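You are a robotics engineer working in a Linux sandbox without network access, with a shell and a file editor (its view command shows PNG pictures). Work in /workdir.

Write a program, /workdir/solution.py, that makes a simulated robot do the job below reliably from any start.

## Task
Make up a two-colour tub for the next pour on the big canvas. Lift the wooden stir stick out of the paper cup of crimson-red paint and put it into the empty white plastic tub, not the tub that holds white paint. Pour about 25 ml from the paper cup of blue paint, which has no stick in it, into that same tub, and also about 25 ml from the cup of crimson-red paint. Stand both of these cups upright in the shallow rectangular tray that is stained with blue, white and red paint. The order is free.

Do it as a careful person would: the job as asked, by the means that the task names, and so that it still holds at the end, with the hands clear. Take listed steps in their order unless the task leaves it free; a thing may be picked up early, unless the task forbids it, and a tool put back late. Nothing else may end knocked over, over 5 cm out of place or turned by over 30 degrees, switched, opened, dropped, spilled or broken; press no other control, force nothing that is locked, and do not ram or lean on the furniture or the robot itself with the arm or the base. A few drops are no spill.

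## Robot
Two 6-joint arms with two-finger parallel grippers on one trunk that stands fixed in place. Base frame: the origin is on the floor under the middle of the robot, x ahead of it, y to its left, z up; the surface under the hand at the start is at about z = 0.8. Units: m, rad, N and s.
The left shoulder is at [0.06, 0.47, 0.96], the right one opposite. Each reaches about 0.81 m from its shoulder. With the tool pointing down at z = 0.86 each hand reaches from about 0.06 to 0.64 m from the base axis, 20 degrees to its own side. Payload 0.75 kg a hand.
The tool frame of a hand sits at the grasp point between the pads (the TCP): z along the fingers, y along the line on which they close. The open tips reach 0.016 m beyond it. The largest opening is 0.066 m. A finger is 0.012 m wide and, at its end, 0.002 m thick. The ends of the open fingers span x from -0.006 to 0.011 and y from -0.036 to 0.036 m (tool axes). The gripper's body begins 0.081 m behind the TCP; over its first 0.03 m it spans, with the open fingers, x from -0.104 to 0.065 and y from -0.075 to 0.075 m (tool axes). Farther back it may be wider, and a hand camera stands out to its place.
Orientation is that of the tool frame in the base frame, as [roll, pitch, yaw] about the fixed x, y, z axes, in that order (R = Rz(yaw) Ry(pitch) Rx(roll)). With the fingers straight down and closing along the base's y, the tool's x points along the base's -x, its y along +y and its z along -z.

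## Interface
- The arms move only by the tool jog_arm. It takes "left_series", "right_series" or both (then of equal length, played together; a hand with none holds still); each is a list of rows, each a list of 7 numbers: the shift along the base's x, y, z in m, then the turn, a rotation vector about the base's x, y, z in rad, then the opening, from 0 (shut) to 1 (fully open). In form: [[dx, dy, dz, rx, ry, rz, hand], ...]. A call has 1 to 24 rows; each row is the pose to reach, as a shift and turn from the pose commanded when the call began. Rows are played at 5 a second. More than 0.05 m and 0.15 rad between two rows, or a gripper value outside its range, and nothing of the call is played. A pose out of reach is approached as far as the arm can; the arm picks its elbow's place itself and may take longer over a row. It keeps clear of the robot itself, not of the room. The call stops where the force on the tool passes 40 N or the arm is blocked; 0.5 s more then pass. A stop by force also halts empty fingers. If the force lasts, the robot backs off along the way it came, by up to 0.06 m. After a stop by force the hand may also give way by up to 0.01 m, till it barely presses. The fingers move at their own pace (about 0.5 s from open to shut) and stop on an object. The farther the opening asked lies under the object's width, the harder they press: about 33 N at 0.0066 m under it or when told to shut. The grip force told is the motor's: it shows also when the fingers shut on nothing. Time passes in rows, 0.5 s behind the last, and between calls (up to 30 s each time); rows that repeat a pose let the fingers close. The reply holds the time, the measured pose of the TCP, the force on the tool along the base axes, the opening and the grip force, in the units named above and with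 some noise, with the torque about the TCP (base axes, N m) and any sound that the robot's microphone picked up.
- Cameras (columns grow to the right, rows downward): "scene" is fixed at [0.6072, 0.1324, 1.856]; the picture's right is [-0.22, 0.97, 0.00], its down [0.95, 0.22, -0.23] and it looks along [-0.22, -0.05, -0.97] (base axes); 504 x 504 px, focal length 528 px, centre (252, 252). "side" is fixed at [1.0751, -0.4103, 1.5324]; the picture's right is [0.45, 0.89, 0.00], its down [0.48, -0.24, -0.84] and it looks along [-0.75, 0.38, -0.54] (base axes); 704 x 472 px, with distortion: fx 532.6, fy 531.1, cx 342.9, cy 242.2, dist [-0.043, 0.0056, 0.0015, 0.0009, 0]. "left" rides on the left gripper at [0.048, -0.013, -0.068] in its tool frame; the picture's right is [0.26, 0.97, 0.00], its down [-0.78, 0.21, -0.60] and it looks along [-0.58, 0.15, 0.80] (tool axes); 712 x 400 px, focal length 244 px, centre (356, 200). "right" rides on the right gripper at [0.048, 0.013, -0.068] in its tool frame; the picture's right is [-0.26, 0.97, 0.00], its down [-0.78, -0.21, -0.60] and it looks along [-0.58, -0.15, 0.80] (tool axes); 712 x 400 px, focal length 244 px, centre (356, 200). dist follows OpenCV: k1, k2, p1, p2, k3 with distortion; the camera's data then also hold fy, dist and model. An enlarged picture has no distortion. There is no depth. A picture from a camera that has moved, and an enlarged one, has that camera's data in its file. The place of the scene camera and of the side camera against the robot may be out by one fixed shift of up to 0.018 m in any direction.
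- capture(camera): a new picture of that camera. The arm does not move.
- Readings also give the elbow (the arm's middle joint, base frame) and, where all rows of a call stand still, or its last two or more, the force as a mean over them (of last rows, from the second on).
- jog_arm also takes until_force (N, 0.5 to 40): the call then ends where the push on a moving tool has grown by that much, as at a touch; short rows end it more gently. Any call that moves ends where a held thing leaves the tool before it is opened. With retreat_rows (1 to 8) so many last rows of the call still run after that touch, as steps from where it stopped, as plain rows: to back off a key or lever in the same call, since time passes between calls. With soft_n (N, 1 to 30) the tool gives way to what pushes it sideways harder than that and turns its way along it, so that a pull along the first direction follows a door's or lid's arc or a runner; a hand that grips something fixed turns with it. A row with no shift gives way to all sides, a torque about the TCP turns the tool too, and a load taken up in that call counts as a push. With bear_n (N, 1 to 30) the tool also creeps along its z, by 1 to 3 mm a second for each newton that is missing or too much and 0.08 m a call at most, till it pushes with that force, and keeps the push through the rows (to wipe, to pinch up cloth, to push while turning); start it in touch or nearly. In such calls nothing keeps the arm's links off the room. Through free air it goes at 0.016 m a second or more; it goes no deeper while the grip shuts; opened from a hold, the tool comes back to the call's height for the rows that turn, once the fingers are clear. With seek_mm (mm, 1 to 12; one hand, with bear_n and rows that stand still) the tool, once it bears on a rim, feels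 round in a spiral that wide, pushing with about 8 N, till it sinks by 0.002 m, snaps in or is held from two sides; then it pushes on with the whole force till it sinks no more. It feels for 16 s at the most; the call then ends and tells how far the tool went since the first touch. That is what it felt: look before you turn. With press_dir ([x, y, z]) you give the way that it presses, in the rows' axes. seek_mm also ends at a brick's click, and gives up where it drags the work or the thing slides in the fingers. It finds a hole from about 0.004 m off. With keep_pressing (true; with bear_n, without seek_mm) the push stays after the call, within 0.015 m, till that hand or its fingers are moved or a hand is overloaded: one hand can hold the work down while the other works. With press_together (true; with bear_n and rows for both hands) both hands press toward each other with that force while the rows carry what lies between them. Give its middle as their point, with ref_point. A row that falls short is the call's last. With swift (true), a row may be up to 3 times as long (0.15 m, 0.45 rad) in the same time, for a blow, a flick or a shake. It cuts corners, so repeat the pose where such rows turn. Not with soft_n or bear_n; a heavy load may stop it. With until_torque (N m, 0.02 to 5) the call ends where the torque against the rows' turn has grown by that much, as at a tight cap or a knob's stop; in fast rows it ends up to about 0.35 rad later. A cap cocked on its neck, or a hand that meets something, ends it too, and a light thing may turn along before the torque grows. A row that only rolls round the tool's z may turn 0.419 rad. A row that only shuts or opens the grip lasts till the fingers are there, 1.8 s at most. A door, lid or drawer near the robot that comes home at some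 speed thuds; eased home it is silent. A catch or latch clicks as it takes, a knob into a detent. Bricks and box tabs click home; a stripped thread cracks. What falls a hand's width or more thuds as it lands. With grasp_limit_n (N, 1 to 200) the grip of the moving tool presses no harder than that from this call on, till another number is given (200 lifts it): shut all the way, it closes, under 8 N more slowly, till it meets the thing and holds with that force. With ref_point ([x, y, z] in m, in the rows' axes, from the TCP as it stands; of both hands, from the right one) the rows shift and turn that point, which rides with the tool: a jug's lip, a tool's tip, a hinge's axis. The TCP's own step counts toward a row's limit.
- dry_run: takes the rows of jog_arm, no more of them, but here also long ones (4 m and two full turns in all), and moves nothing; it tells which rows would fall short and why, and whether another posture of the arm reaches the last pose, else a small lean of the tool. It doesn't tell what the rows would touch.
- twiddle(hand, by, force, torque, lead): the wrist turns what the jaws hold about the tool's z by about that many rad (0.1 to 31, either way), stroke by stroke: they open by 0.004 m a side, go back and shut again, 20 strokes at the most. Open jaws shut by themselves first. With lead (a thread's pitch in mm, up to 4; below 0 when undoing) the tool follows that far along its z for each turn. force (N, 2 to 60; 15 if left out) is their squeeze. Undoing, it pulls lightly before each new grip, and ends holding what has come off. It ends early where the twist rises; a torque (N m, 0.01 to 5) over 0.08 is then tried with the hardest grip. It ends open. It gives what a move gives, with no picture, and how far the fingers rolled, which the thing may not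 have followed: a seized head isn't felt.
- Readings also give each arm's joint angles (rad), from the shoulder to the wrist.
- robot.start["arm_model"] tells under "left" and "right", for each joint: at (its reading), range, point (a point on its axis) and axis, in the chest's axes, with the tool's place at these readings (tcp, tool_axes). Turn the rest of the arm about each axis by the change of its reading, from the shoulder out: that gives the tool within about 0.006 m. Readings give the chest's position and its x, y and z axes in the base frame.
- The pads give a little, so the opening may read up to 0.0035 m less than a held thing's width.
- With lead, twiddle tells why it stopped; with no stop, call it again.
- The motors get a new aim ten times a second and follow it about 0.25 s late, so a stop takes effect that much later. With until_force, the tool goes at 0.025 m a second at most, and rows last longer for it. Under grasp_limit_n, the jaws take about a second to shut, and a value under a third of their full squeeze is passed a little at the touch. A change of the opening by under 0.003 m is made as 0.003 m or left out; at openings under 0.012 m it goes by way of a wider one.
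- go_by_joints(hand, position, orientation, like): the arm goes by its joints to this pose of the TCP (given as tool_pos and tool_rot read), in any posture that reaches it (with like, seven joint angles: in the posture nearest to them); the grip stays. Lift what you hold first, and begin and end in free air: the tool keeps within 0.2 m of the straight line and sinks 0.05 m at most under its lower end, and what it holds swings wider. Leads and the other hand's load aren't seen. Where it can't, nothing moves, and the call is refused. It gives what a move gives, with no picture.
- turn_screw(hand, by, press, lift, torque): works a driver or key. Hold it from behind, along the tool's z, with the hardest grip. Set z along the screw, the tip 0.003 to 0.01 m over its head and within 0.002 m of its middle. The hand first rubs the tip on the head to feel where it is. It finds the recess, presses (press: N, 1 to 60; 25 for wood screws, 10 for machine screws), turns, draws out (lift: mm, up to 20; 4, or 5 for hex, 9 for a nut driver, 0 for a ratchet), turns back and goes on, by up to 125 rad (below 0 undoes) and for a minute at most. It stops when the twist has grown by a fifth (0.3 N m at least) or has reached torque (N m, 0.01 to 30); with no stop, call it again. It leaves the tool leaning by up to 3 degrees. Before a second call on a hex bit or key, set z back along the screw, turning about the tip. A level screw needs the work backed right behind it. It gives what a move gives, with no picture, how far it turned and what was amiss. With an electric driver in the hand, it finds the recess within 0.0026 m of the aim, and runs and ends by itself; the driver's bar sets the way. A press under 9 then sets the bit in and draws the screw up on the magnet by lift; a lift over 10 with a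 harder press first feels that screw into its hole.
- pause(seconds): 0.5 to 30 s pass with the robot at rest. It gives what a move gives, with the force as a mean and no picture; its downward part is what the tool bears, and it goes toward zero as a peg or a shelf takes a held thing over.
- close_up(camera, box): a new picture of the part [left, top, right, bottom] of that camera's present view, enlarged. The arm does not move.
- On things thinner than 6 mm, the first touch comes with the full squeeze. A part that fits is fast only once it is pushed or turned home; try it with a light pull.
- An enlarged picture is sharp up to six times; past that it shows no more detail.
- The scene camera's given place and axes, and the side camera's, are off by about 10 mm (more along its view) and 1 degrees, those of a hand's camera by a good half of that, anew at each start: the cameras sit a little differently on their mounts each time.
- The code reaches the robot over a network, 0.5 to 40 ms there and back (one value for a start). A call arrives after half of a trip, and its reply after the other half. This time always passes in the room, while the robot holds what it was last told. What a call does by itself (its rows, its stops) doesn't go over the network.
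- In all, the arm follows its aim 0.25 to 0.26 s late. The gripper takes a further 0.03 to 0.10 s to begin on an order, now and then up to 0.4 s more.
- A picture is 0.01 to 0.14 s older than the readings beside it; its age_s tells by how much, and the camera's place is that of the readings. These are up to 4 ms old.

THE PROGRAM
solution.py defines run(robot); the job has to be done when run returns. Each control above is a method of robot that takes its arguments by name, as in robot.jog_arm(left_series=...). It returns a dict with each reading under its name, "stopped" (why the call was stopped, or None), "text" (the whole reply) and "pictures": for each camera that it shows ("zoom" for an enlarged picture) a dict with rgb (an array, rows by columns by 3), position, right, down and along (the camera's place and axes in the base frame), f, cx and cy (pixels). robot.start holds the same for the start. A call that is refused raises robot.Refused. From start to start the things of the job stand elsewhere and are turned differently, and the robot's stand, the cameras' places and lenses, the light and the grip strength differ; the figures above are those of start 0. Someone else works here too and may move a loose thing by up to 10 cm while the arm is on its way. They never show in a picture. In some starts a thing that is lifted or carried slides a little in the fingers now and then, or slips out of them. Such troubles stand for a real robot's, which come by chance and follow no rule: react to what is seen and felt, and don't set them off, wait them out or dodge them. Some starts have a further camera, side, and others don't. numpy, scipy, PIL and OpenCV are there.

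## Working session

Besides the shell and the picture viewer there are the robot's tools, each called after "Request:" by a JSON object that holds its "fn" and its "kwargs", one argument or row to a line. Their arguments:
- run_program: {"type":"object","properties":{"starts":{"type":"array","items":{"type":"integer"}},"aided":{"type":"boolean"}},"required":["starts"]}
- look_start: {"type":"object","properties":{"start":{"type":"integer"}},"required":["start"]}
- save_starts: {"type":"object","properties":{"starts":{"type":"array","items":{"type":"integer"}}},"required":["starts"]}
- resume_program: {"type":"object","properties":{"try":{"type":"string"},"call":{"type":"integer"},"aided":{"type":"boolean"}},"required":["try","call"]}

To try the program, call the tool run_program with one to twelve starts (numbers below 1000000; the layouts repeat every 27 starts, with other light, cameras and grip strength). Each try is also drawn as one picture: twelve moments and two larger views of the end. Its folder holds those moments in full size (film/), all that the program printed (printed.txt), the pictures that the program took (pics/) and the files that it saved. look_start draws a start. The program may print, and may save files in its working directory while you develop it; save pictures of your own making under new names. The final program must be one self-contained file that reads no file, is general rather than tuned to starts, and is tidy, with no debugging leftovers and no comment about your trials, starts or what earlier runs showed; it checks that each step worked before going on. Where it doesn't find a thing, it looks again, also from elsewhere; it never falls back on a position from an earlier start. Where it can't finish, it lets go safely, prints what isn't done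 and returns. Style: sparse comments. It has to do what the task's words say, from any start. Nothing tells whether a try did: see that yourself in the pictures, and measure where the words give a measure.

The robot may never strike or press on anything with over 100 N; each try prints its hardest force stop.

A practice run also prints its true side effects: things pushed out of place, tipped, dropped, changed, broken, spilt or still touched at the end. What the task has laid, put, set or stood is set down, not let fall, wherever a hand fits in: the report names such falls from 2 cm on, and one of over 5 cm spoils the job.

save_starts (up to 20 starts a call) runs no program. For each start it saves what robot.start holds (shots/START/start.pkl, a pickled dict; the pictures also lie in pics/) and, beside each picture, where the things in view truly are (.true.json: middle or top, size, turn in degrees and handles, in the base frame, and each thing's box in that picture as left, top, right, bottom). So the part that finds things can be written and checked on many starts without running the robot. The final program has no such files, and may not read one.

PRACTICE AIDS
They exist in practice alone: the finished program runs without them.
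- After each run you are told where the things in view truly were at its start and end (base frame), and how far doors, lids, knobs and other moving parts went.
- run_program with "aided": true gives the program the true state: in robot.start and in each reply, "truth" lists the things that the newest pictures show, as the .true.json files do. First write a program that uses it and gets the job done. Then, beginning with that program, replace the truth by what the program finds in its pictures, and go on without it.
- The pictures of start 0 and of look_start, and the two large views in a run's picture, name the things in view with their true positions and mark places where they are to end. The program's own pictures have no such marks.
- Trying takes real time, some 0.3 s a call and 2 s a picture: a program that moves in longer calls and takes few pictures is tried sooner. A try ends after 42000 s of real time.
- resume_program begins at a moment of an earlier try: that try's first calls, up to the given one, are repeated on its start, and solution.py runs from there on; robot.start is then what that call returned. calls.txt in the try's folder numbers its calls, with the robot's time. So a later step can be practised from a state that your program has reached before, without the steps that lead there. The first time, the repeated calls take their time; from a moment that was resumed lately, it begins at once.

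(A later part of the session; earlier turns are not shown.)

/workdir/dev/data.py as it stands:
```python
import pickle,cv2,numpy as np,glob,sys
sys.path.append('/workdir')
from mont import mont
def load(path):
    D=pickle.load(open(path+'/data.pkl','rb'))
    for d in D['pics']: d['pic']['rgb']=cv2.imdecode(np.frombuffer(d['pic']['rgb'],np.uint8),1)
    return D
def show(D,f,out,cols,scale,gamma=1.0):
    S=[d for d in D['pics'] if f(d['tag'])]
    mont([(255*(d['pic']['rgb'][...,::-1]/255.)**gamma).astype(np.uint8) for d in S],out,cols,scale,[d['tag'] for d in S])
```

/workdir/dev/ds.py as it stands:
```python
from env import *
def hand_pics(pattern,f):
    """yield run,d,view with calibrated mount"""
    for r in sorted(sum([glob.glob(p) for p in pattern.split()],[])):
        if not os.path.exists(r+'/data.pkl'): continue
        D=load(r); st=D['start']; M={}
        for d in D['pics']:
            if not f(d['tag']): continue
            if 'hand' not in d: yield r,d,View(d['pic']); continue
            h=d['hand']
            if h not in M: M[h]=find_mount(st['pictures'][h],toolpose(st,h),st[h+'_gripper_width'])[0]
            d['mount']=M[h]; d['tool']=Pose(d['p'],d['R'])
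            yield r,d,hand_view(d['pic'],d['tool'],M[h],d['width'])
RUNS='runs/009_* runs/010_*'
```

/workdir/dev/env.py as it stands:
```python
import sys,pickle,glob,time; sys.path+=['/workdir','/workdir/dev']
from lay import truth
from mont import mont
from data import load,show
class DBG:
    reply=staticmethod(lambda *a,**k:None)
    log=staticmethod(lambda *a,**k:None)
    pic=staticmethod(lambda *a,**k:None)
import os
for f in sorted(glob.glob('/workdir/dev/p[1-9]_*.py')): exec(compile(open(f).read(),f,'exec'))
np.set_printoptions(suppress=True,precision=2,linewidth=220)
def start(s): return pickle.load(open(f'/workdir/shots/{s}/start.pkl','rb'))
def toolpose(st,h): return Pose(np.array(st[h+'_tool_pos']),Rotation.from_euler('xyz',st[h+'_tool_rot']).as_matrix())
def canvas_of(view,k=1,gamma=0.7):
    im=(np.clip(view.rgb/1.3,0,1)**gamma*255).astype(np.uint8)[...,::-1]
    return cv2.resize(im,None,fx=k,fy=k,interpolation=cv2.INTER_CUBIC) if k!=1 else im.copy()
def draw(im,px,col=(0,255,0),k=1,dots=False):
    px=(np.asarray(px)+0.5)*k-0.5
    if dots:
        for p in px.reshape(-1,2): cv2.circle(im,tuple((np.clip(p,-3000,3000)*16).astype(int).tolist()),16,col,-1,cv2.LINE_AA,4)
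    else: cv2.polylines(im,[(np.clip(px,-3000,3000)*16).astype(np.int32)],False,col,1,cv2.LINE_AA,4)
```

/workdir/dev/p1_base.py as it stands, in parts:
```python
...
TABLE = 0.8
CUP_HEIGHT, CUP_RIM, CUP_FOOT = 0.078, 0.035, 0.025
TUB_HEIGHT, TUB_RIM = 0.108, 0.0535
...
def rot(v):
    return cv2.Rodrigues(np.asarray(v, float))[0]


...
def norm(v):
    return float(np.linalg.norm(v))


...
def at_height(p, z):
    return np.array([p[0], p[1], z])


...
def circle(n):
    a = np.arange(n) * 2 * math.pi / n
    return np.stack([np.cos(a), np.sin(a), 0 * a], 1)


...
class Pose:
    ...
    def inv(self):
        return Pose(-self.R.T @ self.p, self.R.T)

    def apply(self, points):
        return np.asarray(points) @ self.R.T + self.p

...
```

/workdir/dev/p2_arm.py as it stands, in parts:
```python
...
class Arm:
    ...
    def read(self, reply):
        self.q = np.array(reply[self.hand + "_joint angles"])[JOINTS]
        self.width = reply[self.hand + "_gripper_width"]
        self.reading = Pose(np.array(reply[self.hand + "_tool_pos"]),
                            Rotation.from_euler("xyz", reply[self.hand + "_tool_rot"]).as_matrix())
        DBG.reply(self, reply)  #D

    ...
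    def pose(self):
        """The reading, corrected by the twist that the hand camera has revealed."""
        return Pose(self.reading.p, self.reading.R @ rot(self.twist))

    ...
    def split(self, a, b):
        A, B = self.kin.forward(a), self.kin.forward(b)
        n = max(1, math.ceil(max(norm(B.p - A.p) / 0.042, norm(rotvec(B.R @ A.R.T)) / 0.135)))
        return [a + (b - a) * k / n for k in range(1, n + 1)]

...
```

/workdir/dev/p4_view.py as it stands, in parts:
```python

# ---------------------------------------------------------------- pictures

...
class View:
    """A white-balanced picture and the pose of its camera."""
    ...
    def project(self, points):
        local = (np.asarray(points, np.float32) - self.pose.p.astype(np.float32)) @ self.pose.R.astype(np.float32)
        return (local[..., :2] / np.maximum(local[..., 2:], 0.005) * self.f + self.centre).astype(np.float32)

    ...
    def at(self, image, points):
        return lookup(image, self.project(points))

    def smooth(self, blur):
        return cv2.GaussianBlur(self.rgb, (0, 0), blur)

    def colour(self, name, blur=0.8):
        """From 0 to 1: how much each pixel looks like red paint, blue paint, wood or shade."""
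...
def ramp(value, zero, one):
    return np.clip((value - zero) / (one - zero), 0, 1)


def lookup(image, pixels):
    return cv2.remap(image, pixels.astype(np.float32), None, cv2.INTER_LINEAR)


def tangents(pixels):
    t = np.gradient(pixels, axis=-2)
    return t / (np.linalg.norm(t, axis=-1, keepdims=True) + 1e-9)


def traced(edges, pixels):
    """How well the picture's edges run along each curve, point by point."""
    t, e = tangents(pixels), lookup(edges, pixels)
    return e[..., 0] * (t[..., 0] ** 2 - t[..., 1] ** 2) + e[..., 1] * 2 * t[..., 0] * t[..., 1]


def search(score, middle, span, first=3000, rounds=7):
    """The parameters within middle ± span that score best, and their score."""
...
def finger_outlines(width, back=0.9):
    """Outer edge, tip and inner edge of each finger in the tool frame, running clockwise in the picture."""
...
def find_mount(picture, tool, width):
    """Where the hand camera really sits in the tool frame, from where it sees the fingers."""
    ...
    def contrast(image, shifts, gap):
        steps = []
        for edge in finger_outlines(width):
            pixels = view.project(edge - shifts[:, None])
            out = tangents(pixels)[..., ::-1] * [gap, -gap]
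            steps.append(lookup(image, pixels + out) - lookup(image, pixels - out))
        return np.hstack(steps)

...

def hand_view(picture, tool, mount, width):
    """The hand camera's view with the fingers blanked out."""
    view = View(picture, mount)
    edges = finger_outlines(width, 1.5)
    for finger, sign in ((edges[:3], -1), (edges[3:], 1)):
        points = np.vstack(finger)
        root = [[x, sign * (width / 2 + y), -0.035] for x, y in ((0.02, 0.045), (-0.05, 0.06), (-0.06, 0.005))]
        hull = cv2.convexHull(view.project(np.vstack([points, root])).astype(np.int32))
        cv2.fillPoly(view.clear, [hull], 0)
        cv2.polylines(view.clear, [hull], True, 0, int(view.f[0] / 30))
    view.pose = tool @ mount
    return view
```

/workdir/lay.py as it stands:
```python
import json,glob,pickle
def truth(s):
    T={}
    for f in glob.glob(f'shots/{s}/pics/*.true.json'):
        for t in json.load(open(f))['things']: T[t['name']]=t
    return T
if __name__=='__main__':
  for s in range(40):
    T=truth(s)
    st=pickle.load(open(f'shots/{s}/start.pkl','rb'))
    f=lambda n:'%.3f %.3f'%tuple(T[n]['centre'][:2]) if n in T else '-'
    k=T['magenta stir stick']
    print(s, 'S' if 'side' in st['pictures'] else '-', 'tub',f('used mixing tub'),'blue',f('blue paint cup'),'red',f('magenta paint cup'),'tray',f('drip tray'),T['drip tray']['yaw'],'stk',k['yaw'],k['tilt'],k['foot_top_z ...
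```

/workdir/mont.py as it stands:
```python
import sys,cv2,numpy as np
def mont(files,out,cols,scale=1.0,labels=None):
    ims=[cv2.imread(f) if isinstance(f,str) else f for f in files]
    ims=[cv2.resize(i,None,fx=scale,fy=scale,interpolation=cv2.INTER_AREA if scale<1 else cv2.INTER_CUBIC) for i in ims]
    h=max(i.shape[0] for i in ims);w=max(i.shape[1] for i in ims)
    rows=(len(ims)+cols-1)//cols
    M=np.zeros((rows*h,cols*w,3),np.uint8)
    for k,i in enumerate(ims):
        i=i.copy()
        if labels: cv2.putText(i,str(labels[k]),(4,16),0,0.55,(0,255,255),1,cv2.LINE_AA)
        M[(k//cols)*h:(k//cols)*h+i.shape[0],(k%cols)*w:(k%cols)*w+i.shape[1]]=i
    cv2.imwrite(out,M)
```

View /workdir/m1.png

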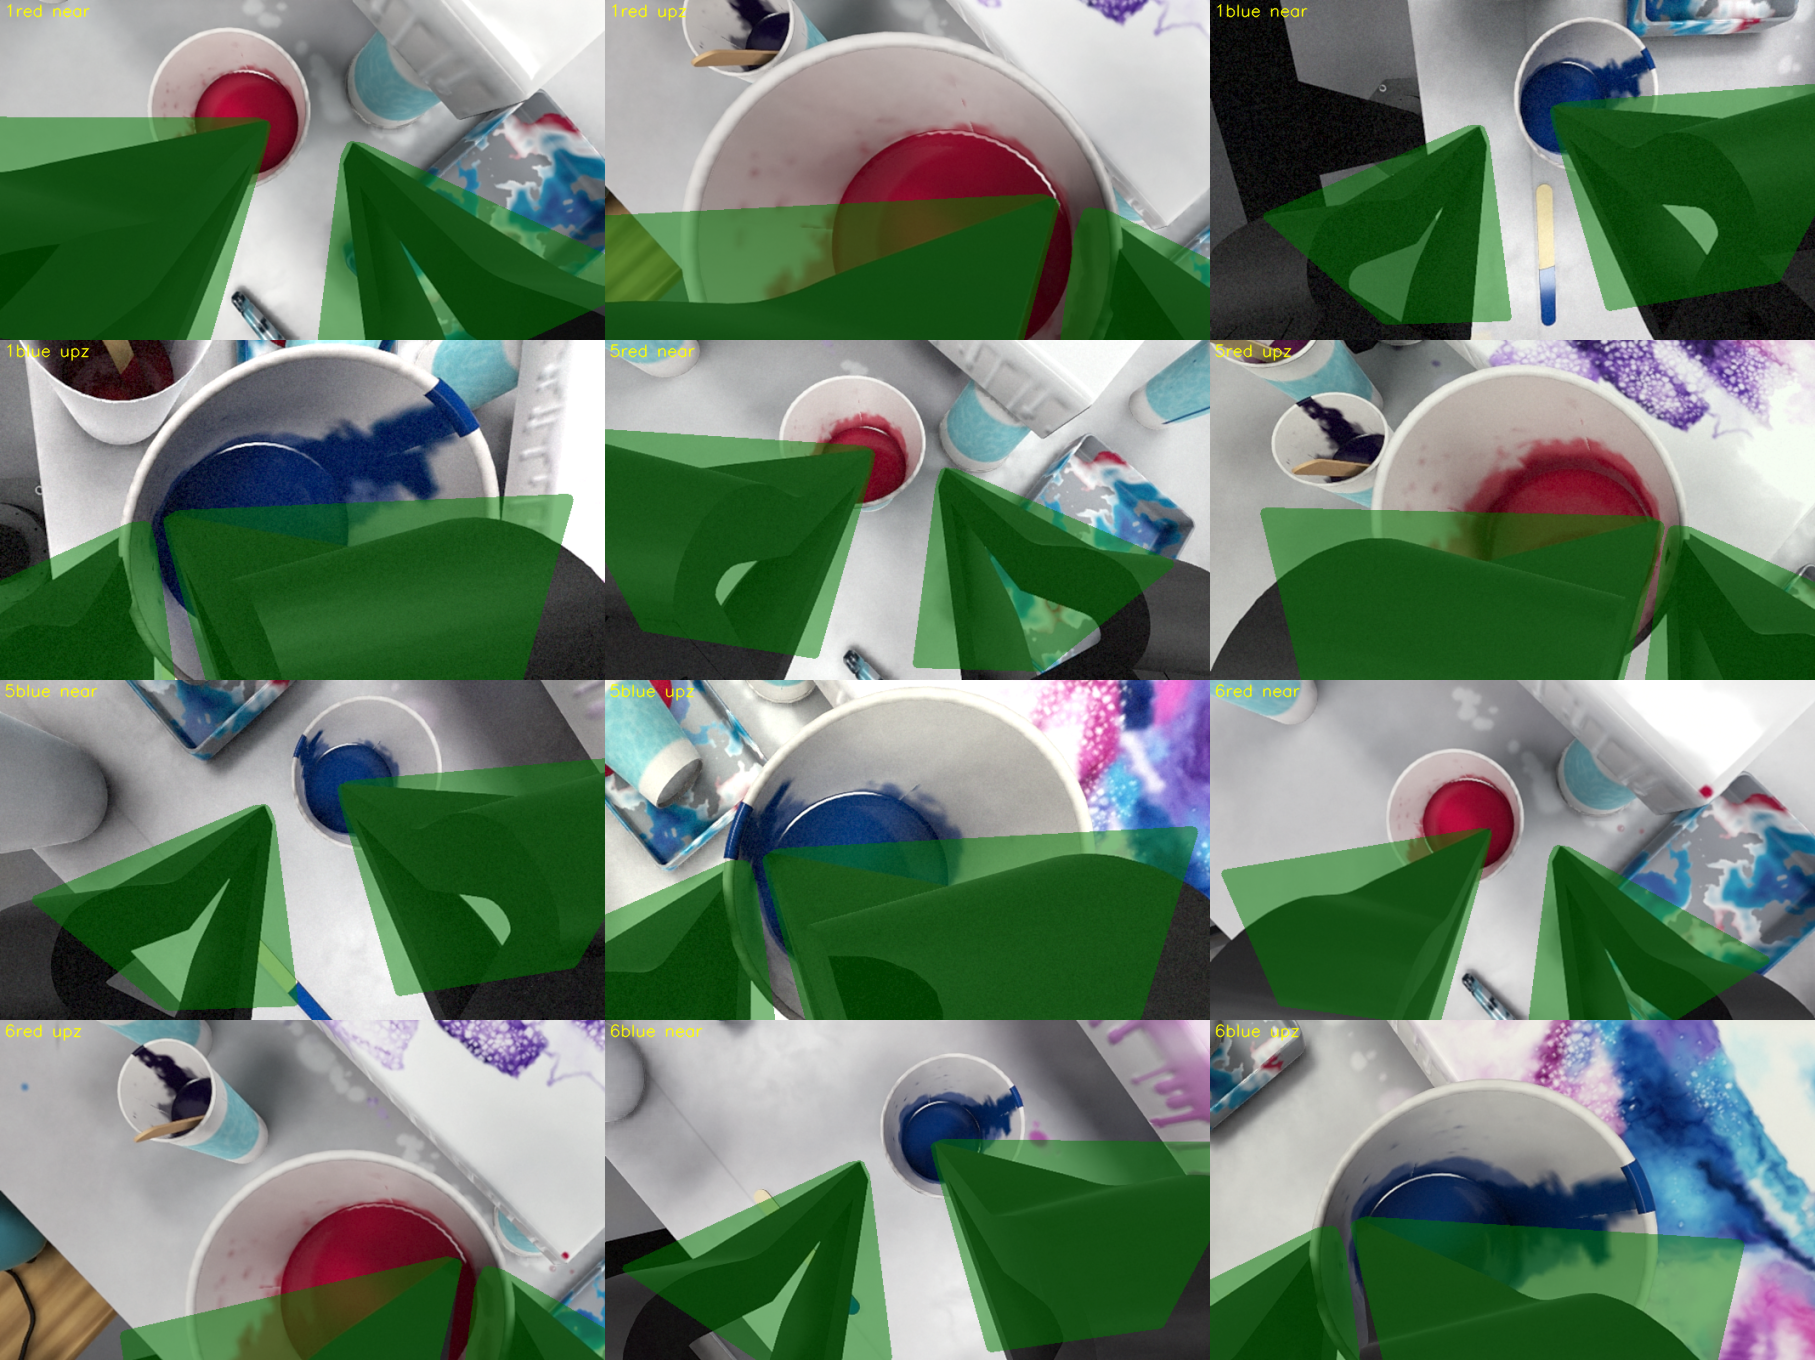

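```bash
cd /workdir && python3 - <<'E'
s=open('/workdir/dev/p4_view.py').read()
a=s.index('def hand_view')
s=s[:a]+'''def hand_view(picture, tool, mount, width):
    """The hand camera's view with the fingers blanked out."""
    view = View(picture, mount)
    edges = [view.project(edge).astype(np.int32) for edge in finger_outlines(width, 1.6)]
    rgb = view.smooth(2.0)
    hidden = ((rgb.max(2) < 0.3) & (rgb.max(2) < 1.4 * rgb.min(2) + 0.02)).astype(np.uint8)
    hidden[:max(0, min(edges[1][0, 1], edges[4][-1, 1]))] = 0
    for finger in (edges[:3], edges[3:]):
        cv2.fillPoly(hidden, [np.vstack(finger)], 1)
    view.clear -= cv2.dilate(hidden, np.ones((9, 9), np.uint8))
    view.pose = tool @ mount
    return view
'''
s=s.replace('''def traced(''','''def normals(pixels):
    return tangents(pixels)[..., ::-1] * [1, -1]


def traced(''').replace("out = tangents(pixels)[..., ::-1] * [gap, -gap]","out = normals(pixels) * gap")
open('/workdir/dev/p4_view.py','w').write(s)
E
cat > dev/p5_find.py <<'E'

# ---------------------------------------------------------------- finding things

@dataclass
class Vessel:
    name: str
    radius: float
    height: float
    bead: float
    content: str


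RED = Vessel("crimson cup", CUP_RIM, CUP_HEIGHT, 0.0017, "red")
BLUE = Vessel("blue cup", CUP_RIM, CUP_HEIGHT, 0.0017, "blue")
TUB = Vessel("empty tub", TUB_RIM, TUB_HEIGHT, 0.001, "shade")
DISC = np.vstack([circle(n) * r for n, r in ((4, 0.2), (8, 0.5), (12, 0.75))])


def bead_score(view, vessel, rims_of, guess, blur=0.8):
    """Scores rims by both edges of their bead, which is brighter than the wall inside it."""
    light = np.sqrt(view.smooth(blur).mean(2))
    rim = rims_of(guess[None])[0]
    shown = view.at(view.clear, rim)[:, 0] > 0.9 if False else view.at(view.clear, rim[None])[0] > 0.9
    half = np.array([view.scale(point) for point in rim[shown]])[:, None] * vessel.bead / 2

    def score(guesses):
        pixels = view.project(rims_of(guesses))
        out, pixels = normals(pixels)[:, shown], pixels[:, shown]
        outer, inner = (lookup(light, pixels + out * (edge + blur)) - lookup(light, pixels + out * (edge - blur))
                        for edge in (half, -half))
        return (np.sqrt(np.abs(outer) + 0.002) + np.sqrt(np.maximum(inner, 0) + 0.002)).mean(1)

    return score


def find_rim(view, vessel, near, span):
    """The middle of a standing vessel's rim within span of near, and how sure that is (0 to 1)."""
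    scale = view.scale(near)
    blur = max(1.0, 0.0012 * scale)
    edges, content = view.edges(blur, 0.012), view.colour(vessel.content)
    ring = circle(40)[::-1] * (vessel.radius - vessel.bead / 2)
    distance = norm(near - view.pose.p)

    def middles(guesses):
        flat = near + guesses * [1, 1, 0]
        return (flat + (flat - view.pose.p) * guesses[:, 2:] / distance)[:, None]

    def likeness(guesses):
        middle = middles(guesses)
        pixels = view.project(middle + ring)
        shown = np.maximum(lookup(view.clear, pixels).mean(1), 0.6)
        disc = view.project(middle + DISC * vessel.radius)
        inside = lookup(content, disc).mean(1) / np.maximum(lookup(view.clear, disc).mean(1), 0.5)
        white = 1 - lookup(content, pixels).mean(1) / shown
        return traced(edges, pixels).mean(1) / shown * ramp(inside, -0.01, 0.15) * ramp(white, 0.4, 0.75)

    cell = blur / scale * 1.2
    depth = 0.02 if distance < 0.5 else 0.04
    count = np.prod(np.broadcast_to(span, 2) * 2 / cell) * max(1, depth * vessel.radius / distance / cell)
    guess, sure = search(likeness, np.zeros(3), [*np.broadcast_to(span, 2), depth], int(min(count, 90000)) + 2000)
    if sure > 0.3:
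        fine = circle(120)[::-1] * (vessel.radius - vessel.bead / 2)
        score = bead_score(view, vessel, lambda guesses: middles(guesses) + fine, guess)
        guess, _ = search(score, guess, [2 * cell, 2 * cell, 0.1 * distance], 1000)
    return middles(guess[None])[0, 0], sure
E
sed -i 's/shown = view.at(view.clear, rim)\[:, 0\] > 0.9 if False else /shown = /' dev/p5_find.py
cat > dev/t_rim.py <<'E'
from ds import *
N=dict(red='magenta paint cup',blue='blue paint cup',tub='used mixing tub')
ims=[];lab=[]
rng=np.random.default_rng(1)
def kind(t):
    if t in('stick high','stick near','red high','red near','red at','scene red'): return 'red'
    if t in('blue high','blue near','blue at','scene blue'): return 'blue'
    if t in('stick tub look','stick tub above','stick done','red tub look','blue tub look','scene tub'): return 'tub'
out=[]
for r,d,v in hand_pics(RUNS,kind):
    k=kind(d['tag']); V=dict(red=RED,blue=BLUE,tub=TUB)[k]
    c=at_height(d['truth'][N[k]]['centre'],TABLE+V.height)
    t=time.time(); p,s=find_rim(v,V,c+np.append(rng.uniform(-.06,.06,2),0),0.12); t=time.time()-t
    e=(p-c)*1000
    if 'tool' in d: out.append((r,d['tag'],d['hand'],d['tool'],d['tool'].inv().apply(p),c,d['q']))
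    if s<0.75 or norm(e)>25: print(r[-1],d['tag'],e.round(1),round(s,2),round(t,1))
    im=canvas_of(v); draw(im,v.project(p+circle(40)*V.radius),dots=True)
    u=v.project(p); h=int(V.radius*v.scale(p)*1.4); im=cv2.getRectSubPix(im,(2*h,2*h),(float(u[0]),float(u[1])))
    ims.append(cv2.resize(im,(150,150),interpolation=cv2.INTER_AREA)); lab.append(f'{r[-1]} {s:.2f}')
mont(ims,'m1.png',12,1,lab)
pickle.dump([(r,t,h,(T.p,T.R),p,c,q) for r,t,h,T,p,c,q in out],open('/tmp/sight.pkl','wb'))
E
time python3 dev/t_rim.py
```

```text
4 scene red [ 6.9 -3.8 37.7] 0.91 0.6
4 scene blue [ 7.3 14.4 37.7] 0.96 0.5
4 scene tub [18.9  4.  19.8] 0.96 0.7
4 red tub look [-14.3   9.3 -20.1] 0.79 0.6
1 scene red [-8.4 -9.8 54.6] 0.9 0.3
1 scene blue [ 9.  -5.6 49.2] 0.95 0.3
1 scene tub [  5.5 -12.7  35.7] 0.96 0.4
3 scene red [21.2  7.3 35.1] 0.92 0.4
3 scene blue [31.1 15.3 26.8] 0.96 0.4
3 scene tub [32.6  8.3 11.4] 0.98 0.5
5 scene red [ -8.  -21.5  36.6] 0.89 0.5
5 scene blue [  0.3 -11.3  37.3] 0.96 0.5
5 scene tub [  1.3 -17.2  21.1] 0.97 0.6
5 red tub look [ -2.5   4.7 -11.8] 0.74 0.8
6 scene red [13.6 19.6 64.5] 0.88 0.4
6 scene blue [21.2 30.3 48.1] 0.95 0.4
6 scene tub [23.5 17.5 39.9] 0.97 0.4
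6 stick tub look [-9.9 -0.8 -1.1] 0.74 0.8
6 stick done [-6.3  0.7  0.6] 0.71 1.1
real	1m17.301s
user	1m23.838s
sys	0m2.657s
```

View /workdir/m1.png

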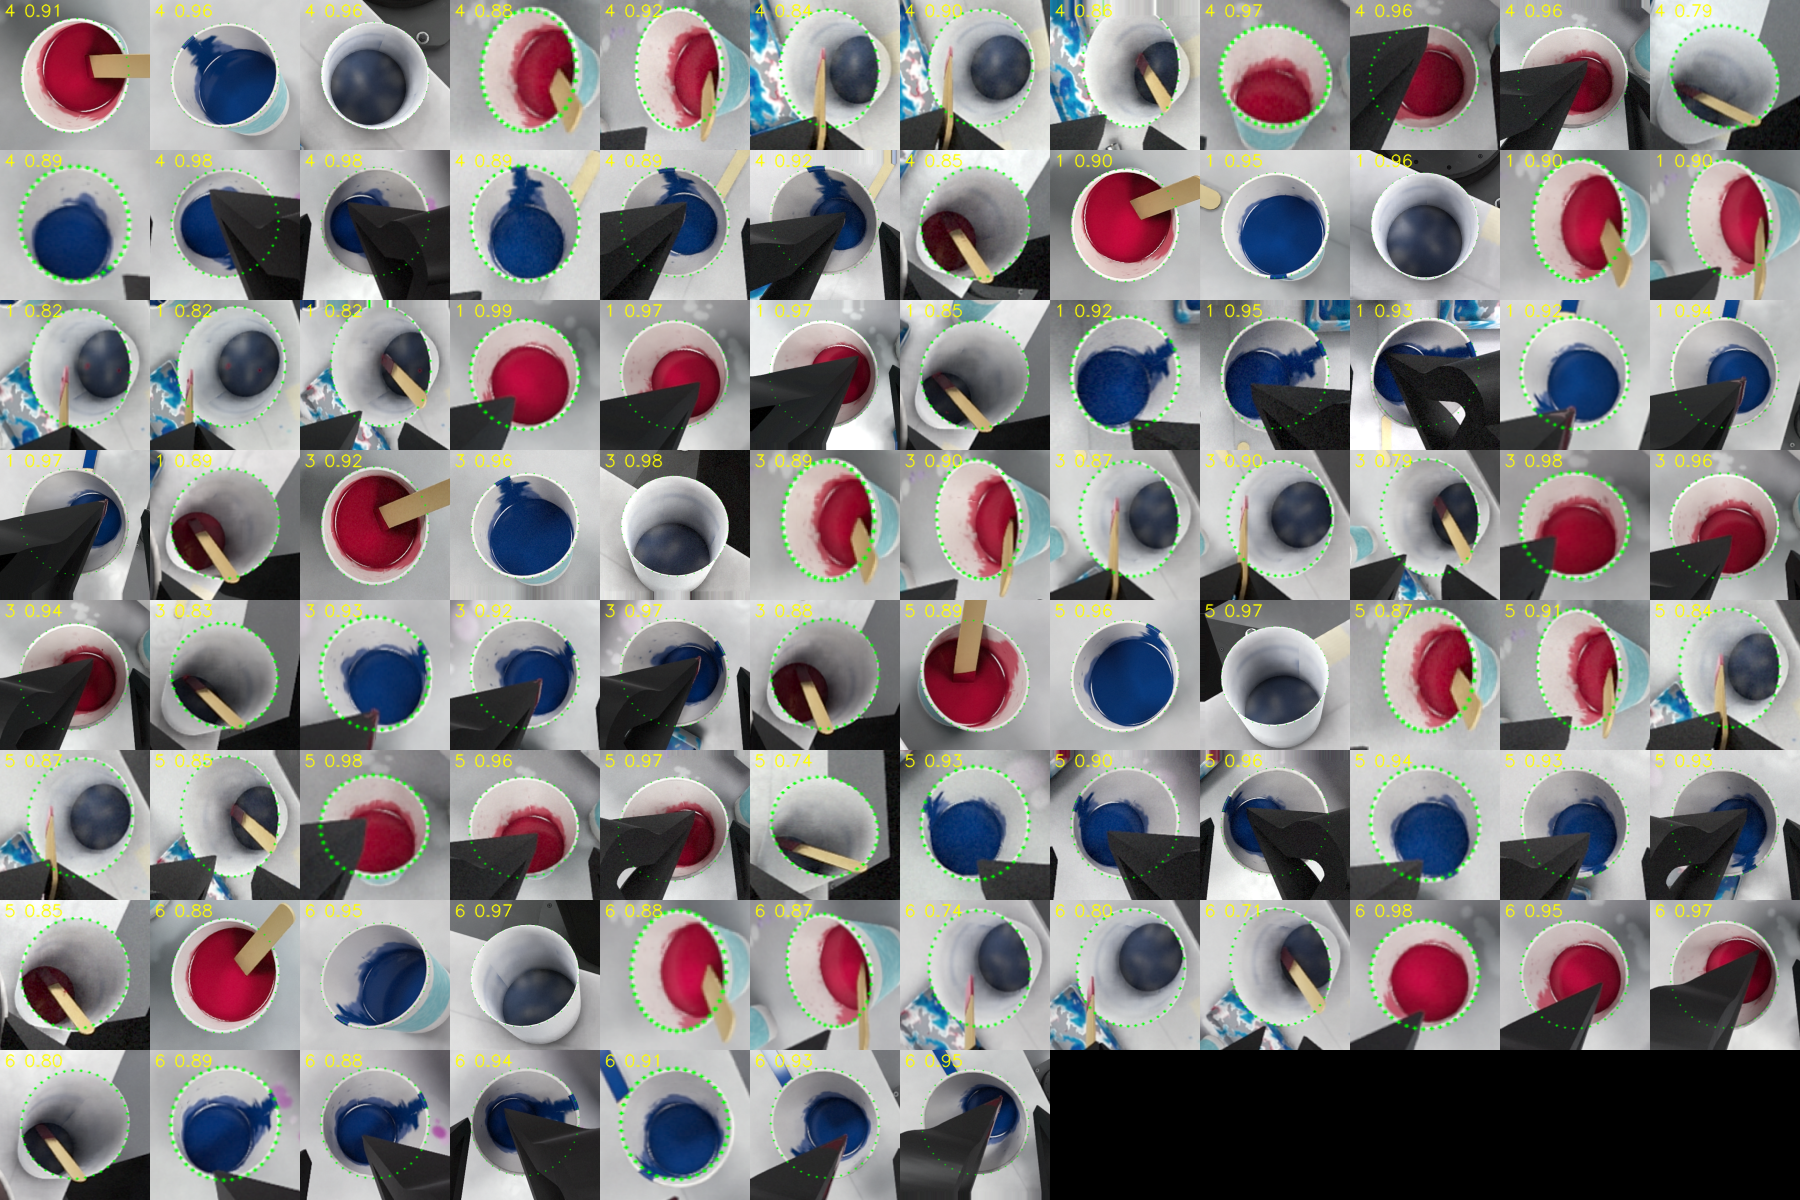

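```bash
cd /workdir && cat > /tmp/a.py <<'E'
import sys; sys.path.append('/workdir/dev')
from env import *
S=pickle.load(open('/tmp/sight.pkl','rb'))
keys=sorted({(r,h) for r,t,h,*_ in S})
M={}
for r,h in keys:
    st=pickle.load(open(r+'/data.pkl','rb'))['start']; M[r,h]=find_mount(st['pictures'][h],toolpose(st,h),0.066)[0].p
def res(x,show=False):
    out=[]
    for r,t,h,(tp,tR),p,c,q in S:
        i=keys.index((r,h)); tw=x[2+6*i:5+6*i]; off=x[5+6*i:8+6*i]
        k=x[1] if c[2]>0.9 else x[0]
        pt=M[r,h]+(p-M[r,h])*(1+k)
        e=tp+off+tR@rot(tw)@pt-c; out.append(e/0.002)
        if show and r[-1] in '456': print(r[-1],h[0],'%-16s'%t,(e*1000).round(1),'raw',((tp+tR@pt-c)*1000).round(0),'range',round(norm(p-M[r,h]),3))
    X=x[2:].reshape(-1,6)
    return np.concatenate(out+[(X/[.03,.03,.1,.006,.006,.006]).ravel()])
R=least_squares(res,np.zeros(2+6*len(keys)))
print('scale',R.x[:2]*100)
for k,x in zip(keys,R.x[2:].reshape(-1,6)): print(k,np.degrees(x[:3]),x[3:]*1000)
res(R.x,True)
E
python3 /tmp/a.py
```

```text
scale [1.09 0.01]
('runs/009_start4', 'left') [ 0.61  3.61 -5.72] [4.21 5.47 1.47]
('runs/009_start4', 'right') [-0.12  1.27  0.46] [ 1.82 -0.23  4.78]
('runs/010_start1', 'left') [ 1.49 -2.01  1.34] [-0.79 -4.25 -3.  ]
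('runs/010_start1', 'right') [-2.78 -4.34 -3.51] [-4.21  0.92 -7.59]
('runs/010_start3', 'left') [ 0.9   2.03 -5.4 ] [2.1  0.29 1.82]
('runs/010_start5', 'left') [-0.93  1.84 -3.44] [ 3.38  2.07 -0.89]
('runs/010_start5', 'right') [-0.   -0.97  0.87] [ 1.04 -0.76 -5.69]
('runs/010_start6', 'left') [ 1.35 -2.62  3.82] [-0.43 -1.64 -4.12]
('runs/010_start6', 'right') [1.09 0.68 3.03] [ 1.95 -3.09 -3.27]
4 l stick high       [-4.7 -1.6 -1.2] raw [-4.  5. -4.] range 0.24
4 l stick near       [-4.3 -3.9 -1.6] raw [-7. -4. -5.] range 0.173
4 l stick tub look   [3.2 3.  0.5] raw [ 6.  8. -1.] range 0.245
4 l stick tub above  [2.2 3.6 2.8] raw [5. 9. 1.] range 0.221
4 l stick done       [1.1 3.9 7.5] raw [1. 6. 5.] range 0.194
4 l red high         [ 0.  -4.3 -3.8] raw [ -9.  -2. -13.] range 0.243
4 l red near         [-1.9 -4.4 -2.6] raw [-5. -7. -3.] range 0.114
4 l red at           [-2.4 -0.5 -4.1] raw [-6. -8. -4.] range 0.068
4 l red tub look     [-8.2 -3.1 -2.9] raw [-14.   9. -20.] range 0.283
4 r blue high        [ 0.1  0.1 -1.7] raw [-3. -3. -8.] range 0.23
4 r blue near        [-0.3  0.2  0.3] raw [-2. -0. -4.] range 0.122
4 r blue at          [ 0.  -0.2  0.8] raw [-2.  0. -4.] range 0.081
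4 l blue high        [8.7 1.  4.9] raw [ 2.  2. -1.] range 0.204
4 l blue near        [1.5 1.7 2.1] raw [-2. -4.  2.] range 0.101
4 l blue at          [0.2 3.  1. ] raw [-4. -5.  0.] range 0.065
4 l blue tub look    [ 4.2  1.1 -2.6] raw [ -5.  12. -13.] range 0.242
5 l stick high       [-1.5  0.2  1. ] raw [-0.  2.  3.] range 0.237
5 l stick near       [-3.2 -0.6  1.3] raw [-5. -2.  3.] range 0.172
5 l stick tub look   [-0.1  2.3  3.2] raw [3. 1. 6.] range 0.242
5 l stick tub above  [0.9 1.3 2.2] raw [4. 1. 4.] range 0.227
5 l stick done       [0.7 2.4 2.5] raw [1. 1. 4.] range 0.2
5 l red high         [-0.8 -0.3  2. ] raw [-2.  3.  2.] range 0.208
5 l red near         [-0.7 -0.3 -0.3] raw [-4. -2.  1.] range 0.11
5 l red at           [ 0.6 -0.7 -1.7] raw [-3. -4.  1.] range 0.073
5 l red tub look     [-4.6 -0.5 -2.8] raw [ -3.   5. -12.] range 0.284
5 r blue high        [-0.4 -0.   2.2] raw [-0.  3.  9.] range 0.193
5 r blue near        [-0.3 -0.3 -0.1] raw [-1.  1.  6.] range 0.107
5 r blue at          [ 0.5  0.4 -1.5] raw [-1.  1.  4.] range 0.07
5 l blue high        [ 3.3 -1.4 -1.1] raw [ 2. -1. -0.] range 0.199
5 l blue near        [ 0.9  0.8 -0.6] raw [-2. -2.  1.] range 0.111
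5 l blue at          [ 0.8  0.1 -2.2] raw [-3. -3. -0.] range 0.075
5 l blue tub look    [ 3.4 -3.4 -3.4] raw [ 1.  3. -9.] range 0.247
6 l stick high       [ 4.  -0.  -0.6] raw [-2. -4.  2.] range 0.239
6 l stick near       [ 4.   2.9 -3. ] raw [ 1.  3. -1.] range 0.177
6 l stick tub look   [-1.3 -0.6 -3. ] raw [-10.  -1.  -1.] range 0.241
6 l stick tub above  [-0.7 -1.  -3. ] raw [-10.  -2.   0.] range 0.226
6 l stick done       [-0.7  0.4 -2.2] raw [-6.  1.  1.] range 0.196
6 l red high         [-3.3  2.   3.6] raw [-4. -3.  8.] range 0.2
6 l red near         [ 0.4  1.3 -0.7] raw [0. 3. 2.] range 0.11
6 l red at           [ 2.   0.5 -1.9] raw [2. 4. 0.] range 0.079
6 l red tub look     [1.2 3.3 5.4] raw [ 1. -4. 19.] range 0.228
6 r blue high        [-0.3 -1.5  2.7] raw [0. 0. 7.] range 0.197
6 r blue near        [-0.3  0.2 -0.2] raw [-2.  4.  4.] range 0.107
6 r blue at          [ 0.4  1.6 -2.1] raw [-2.  6.  2.] range 0.069
6 l blue high        [-1.6 -6.2 -3.7] raw [-7. -6.  1.] range 0.207
6 l blue near        [-1.5 -1.3  4.7] raw [-1.  1.  8.] range 0.105
6 l blue at          [-2.4 -1.1  4.9] raw [-0.  2.  7.] range 0.073
```

```bash
cd /workdir && sed -i 's/0.078, 0.035, 0.025/0.078, 0.0355, 0.025/' dev/p1_base.py && cat > /tmp/a.py <<'E'
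import sys; sys.path.append('/workdir/dev')
from ds import *
ims=[];lab=[]
for r,d,v in hand_pics('runs/010_start*',lambda t:t.split(' ',1)[-1] in('tilt 35','tilt 47','tilt 56','hold 8','back 10')):
    im=canvas_of(v); ims.append(im[:,30:680]); lab.append(r[-1]+d['tag'])
mont(ims,'m1.png',5,0.56,lab)
E
python3 /tmp/a.py
```

```text
(no output)
```

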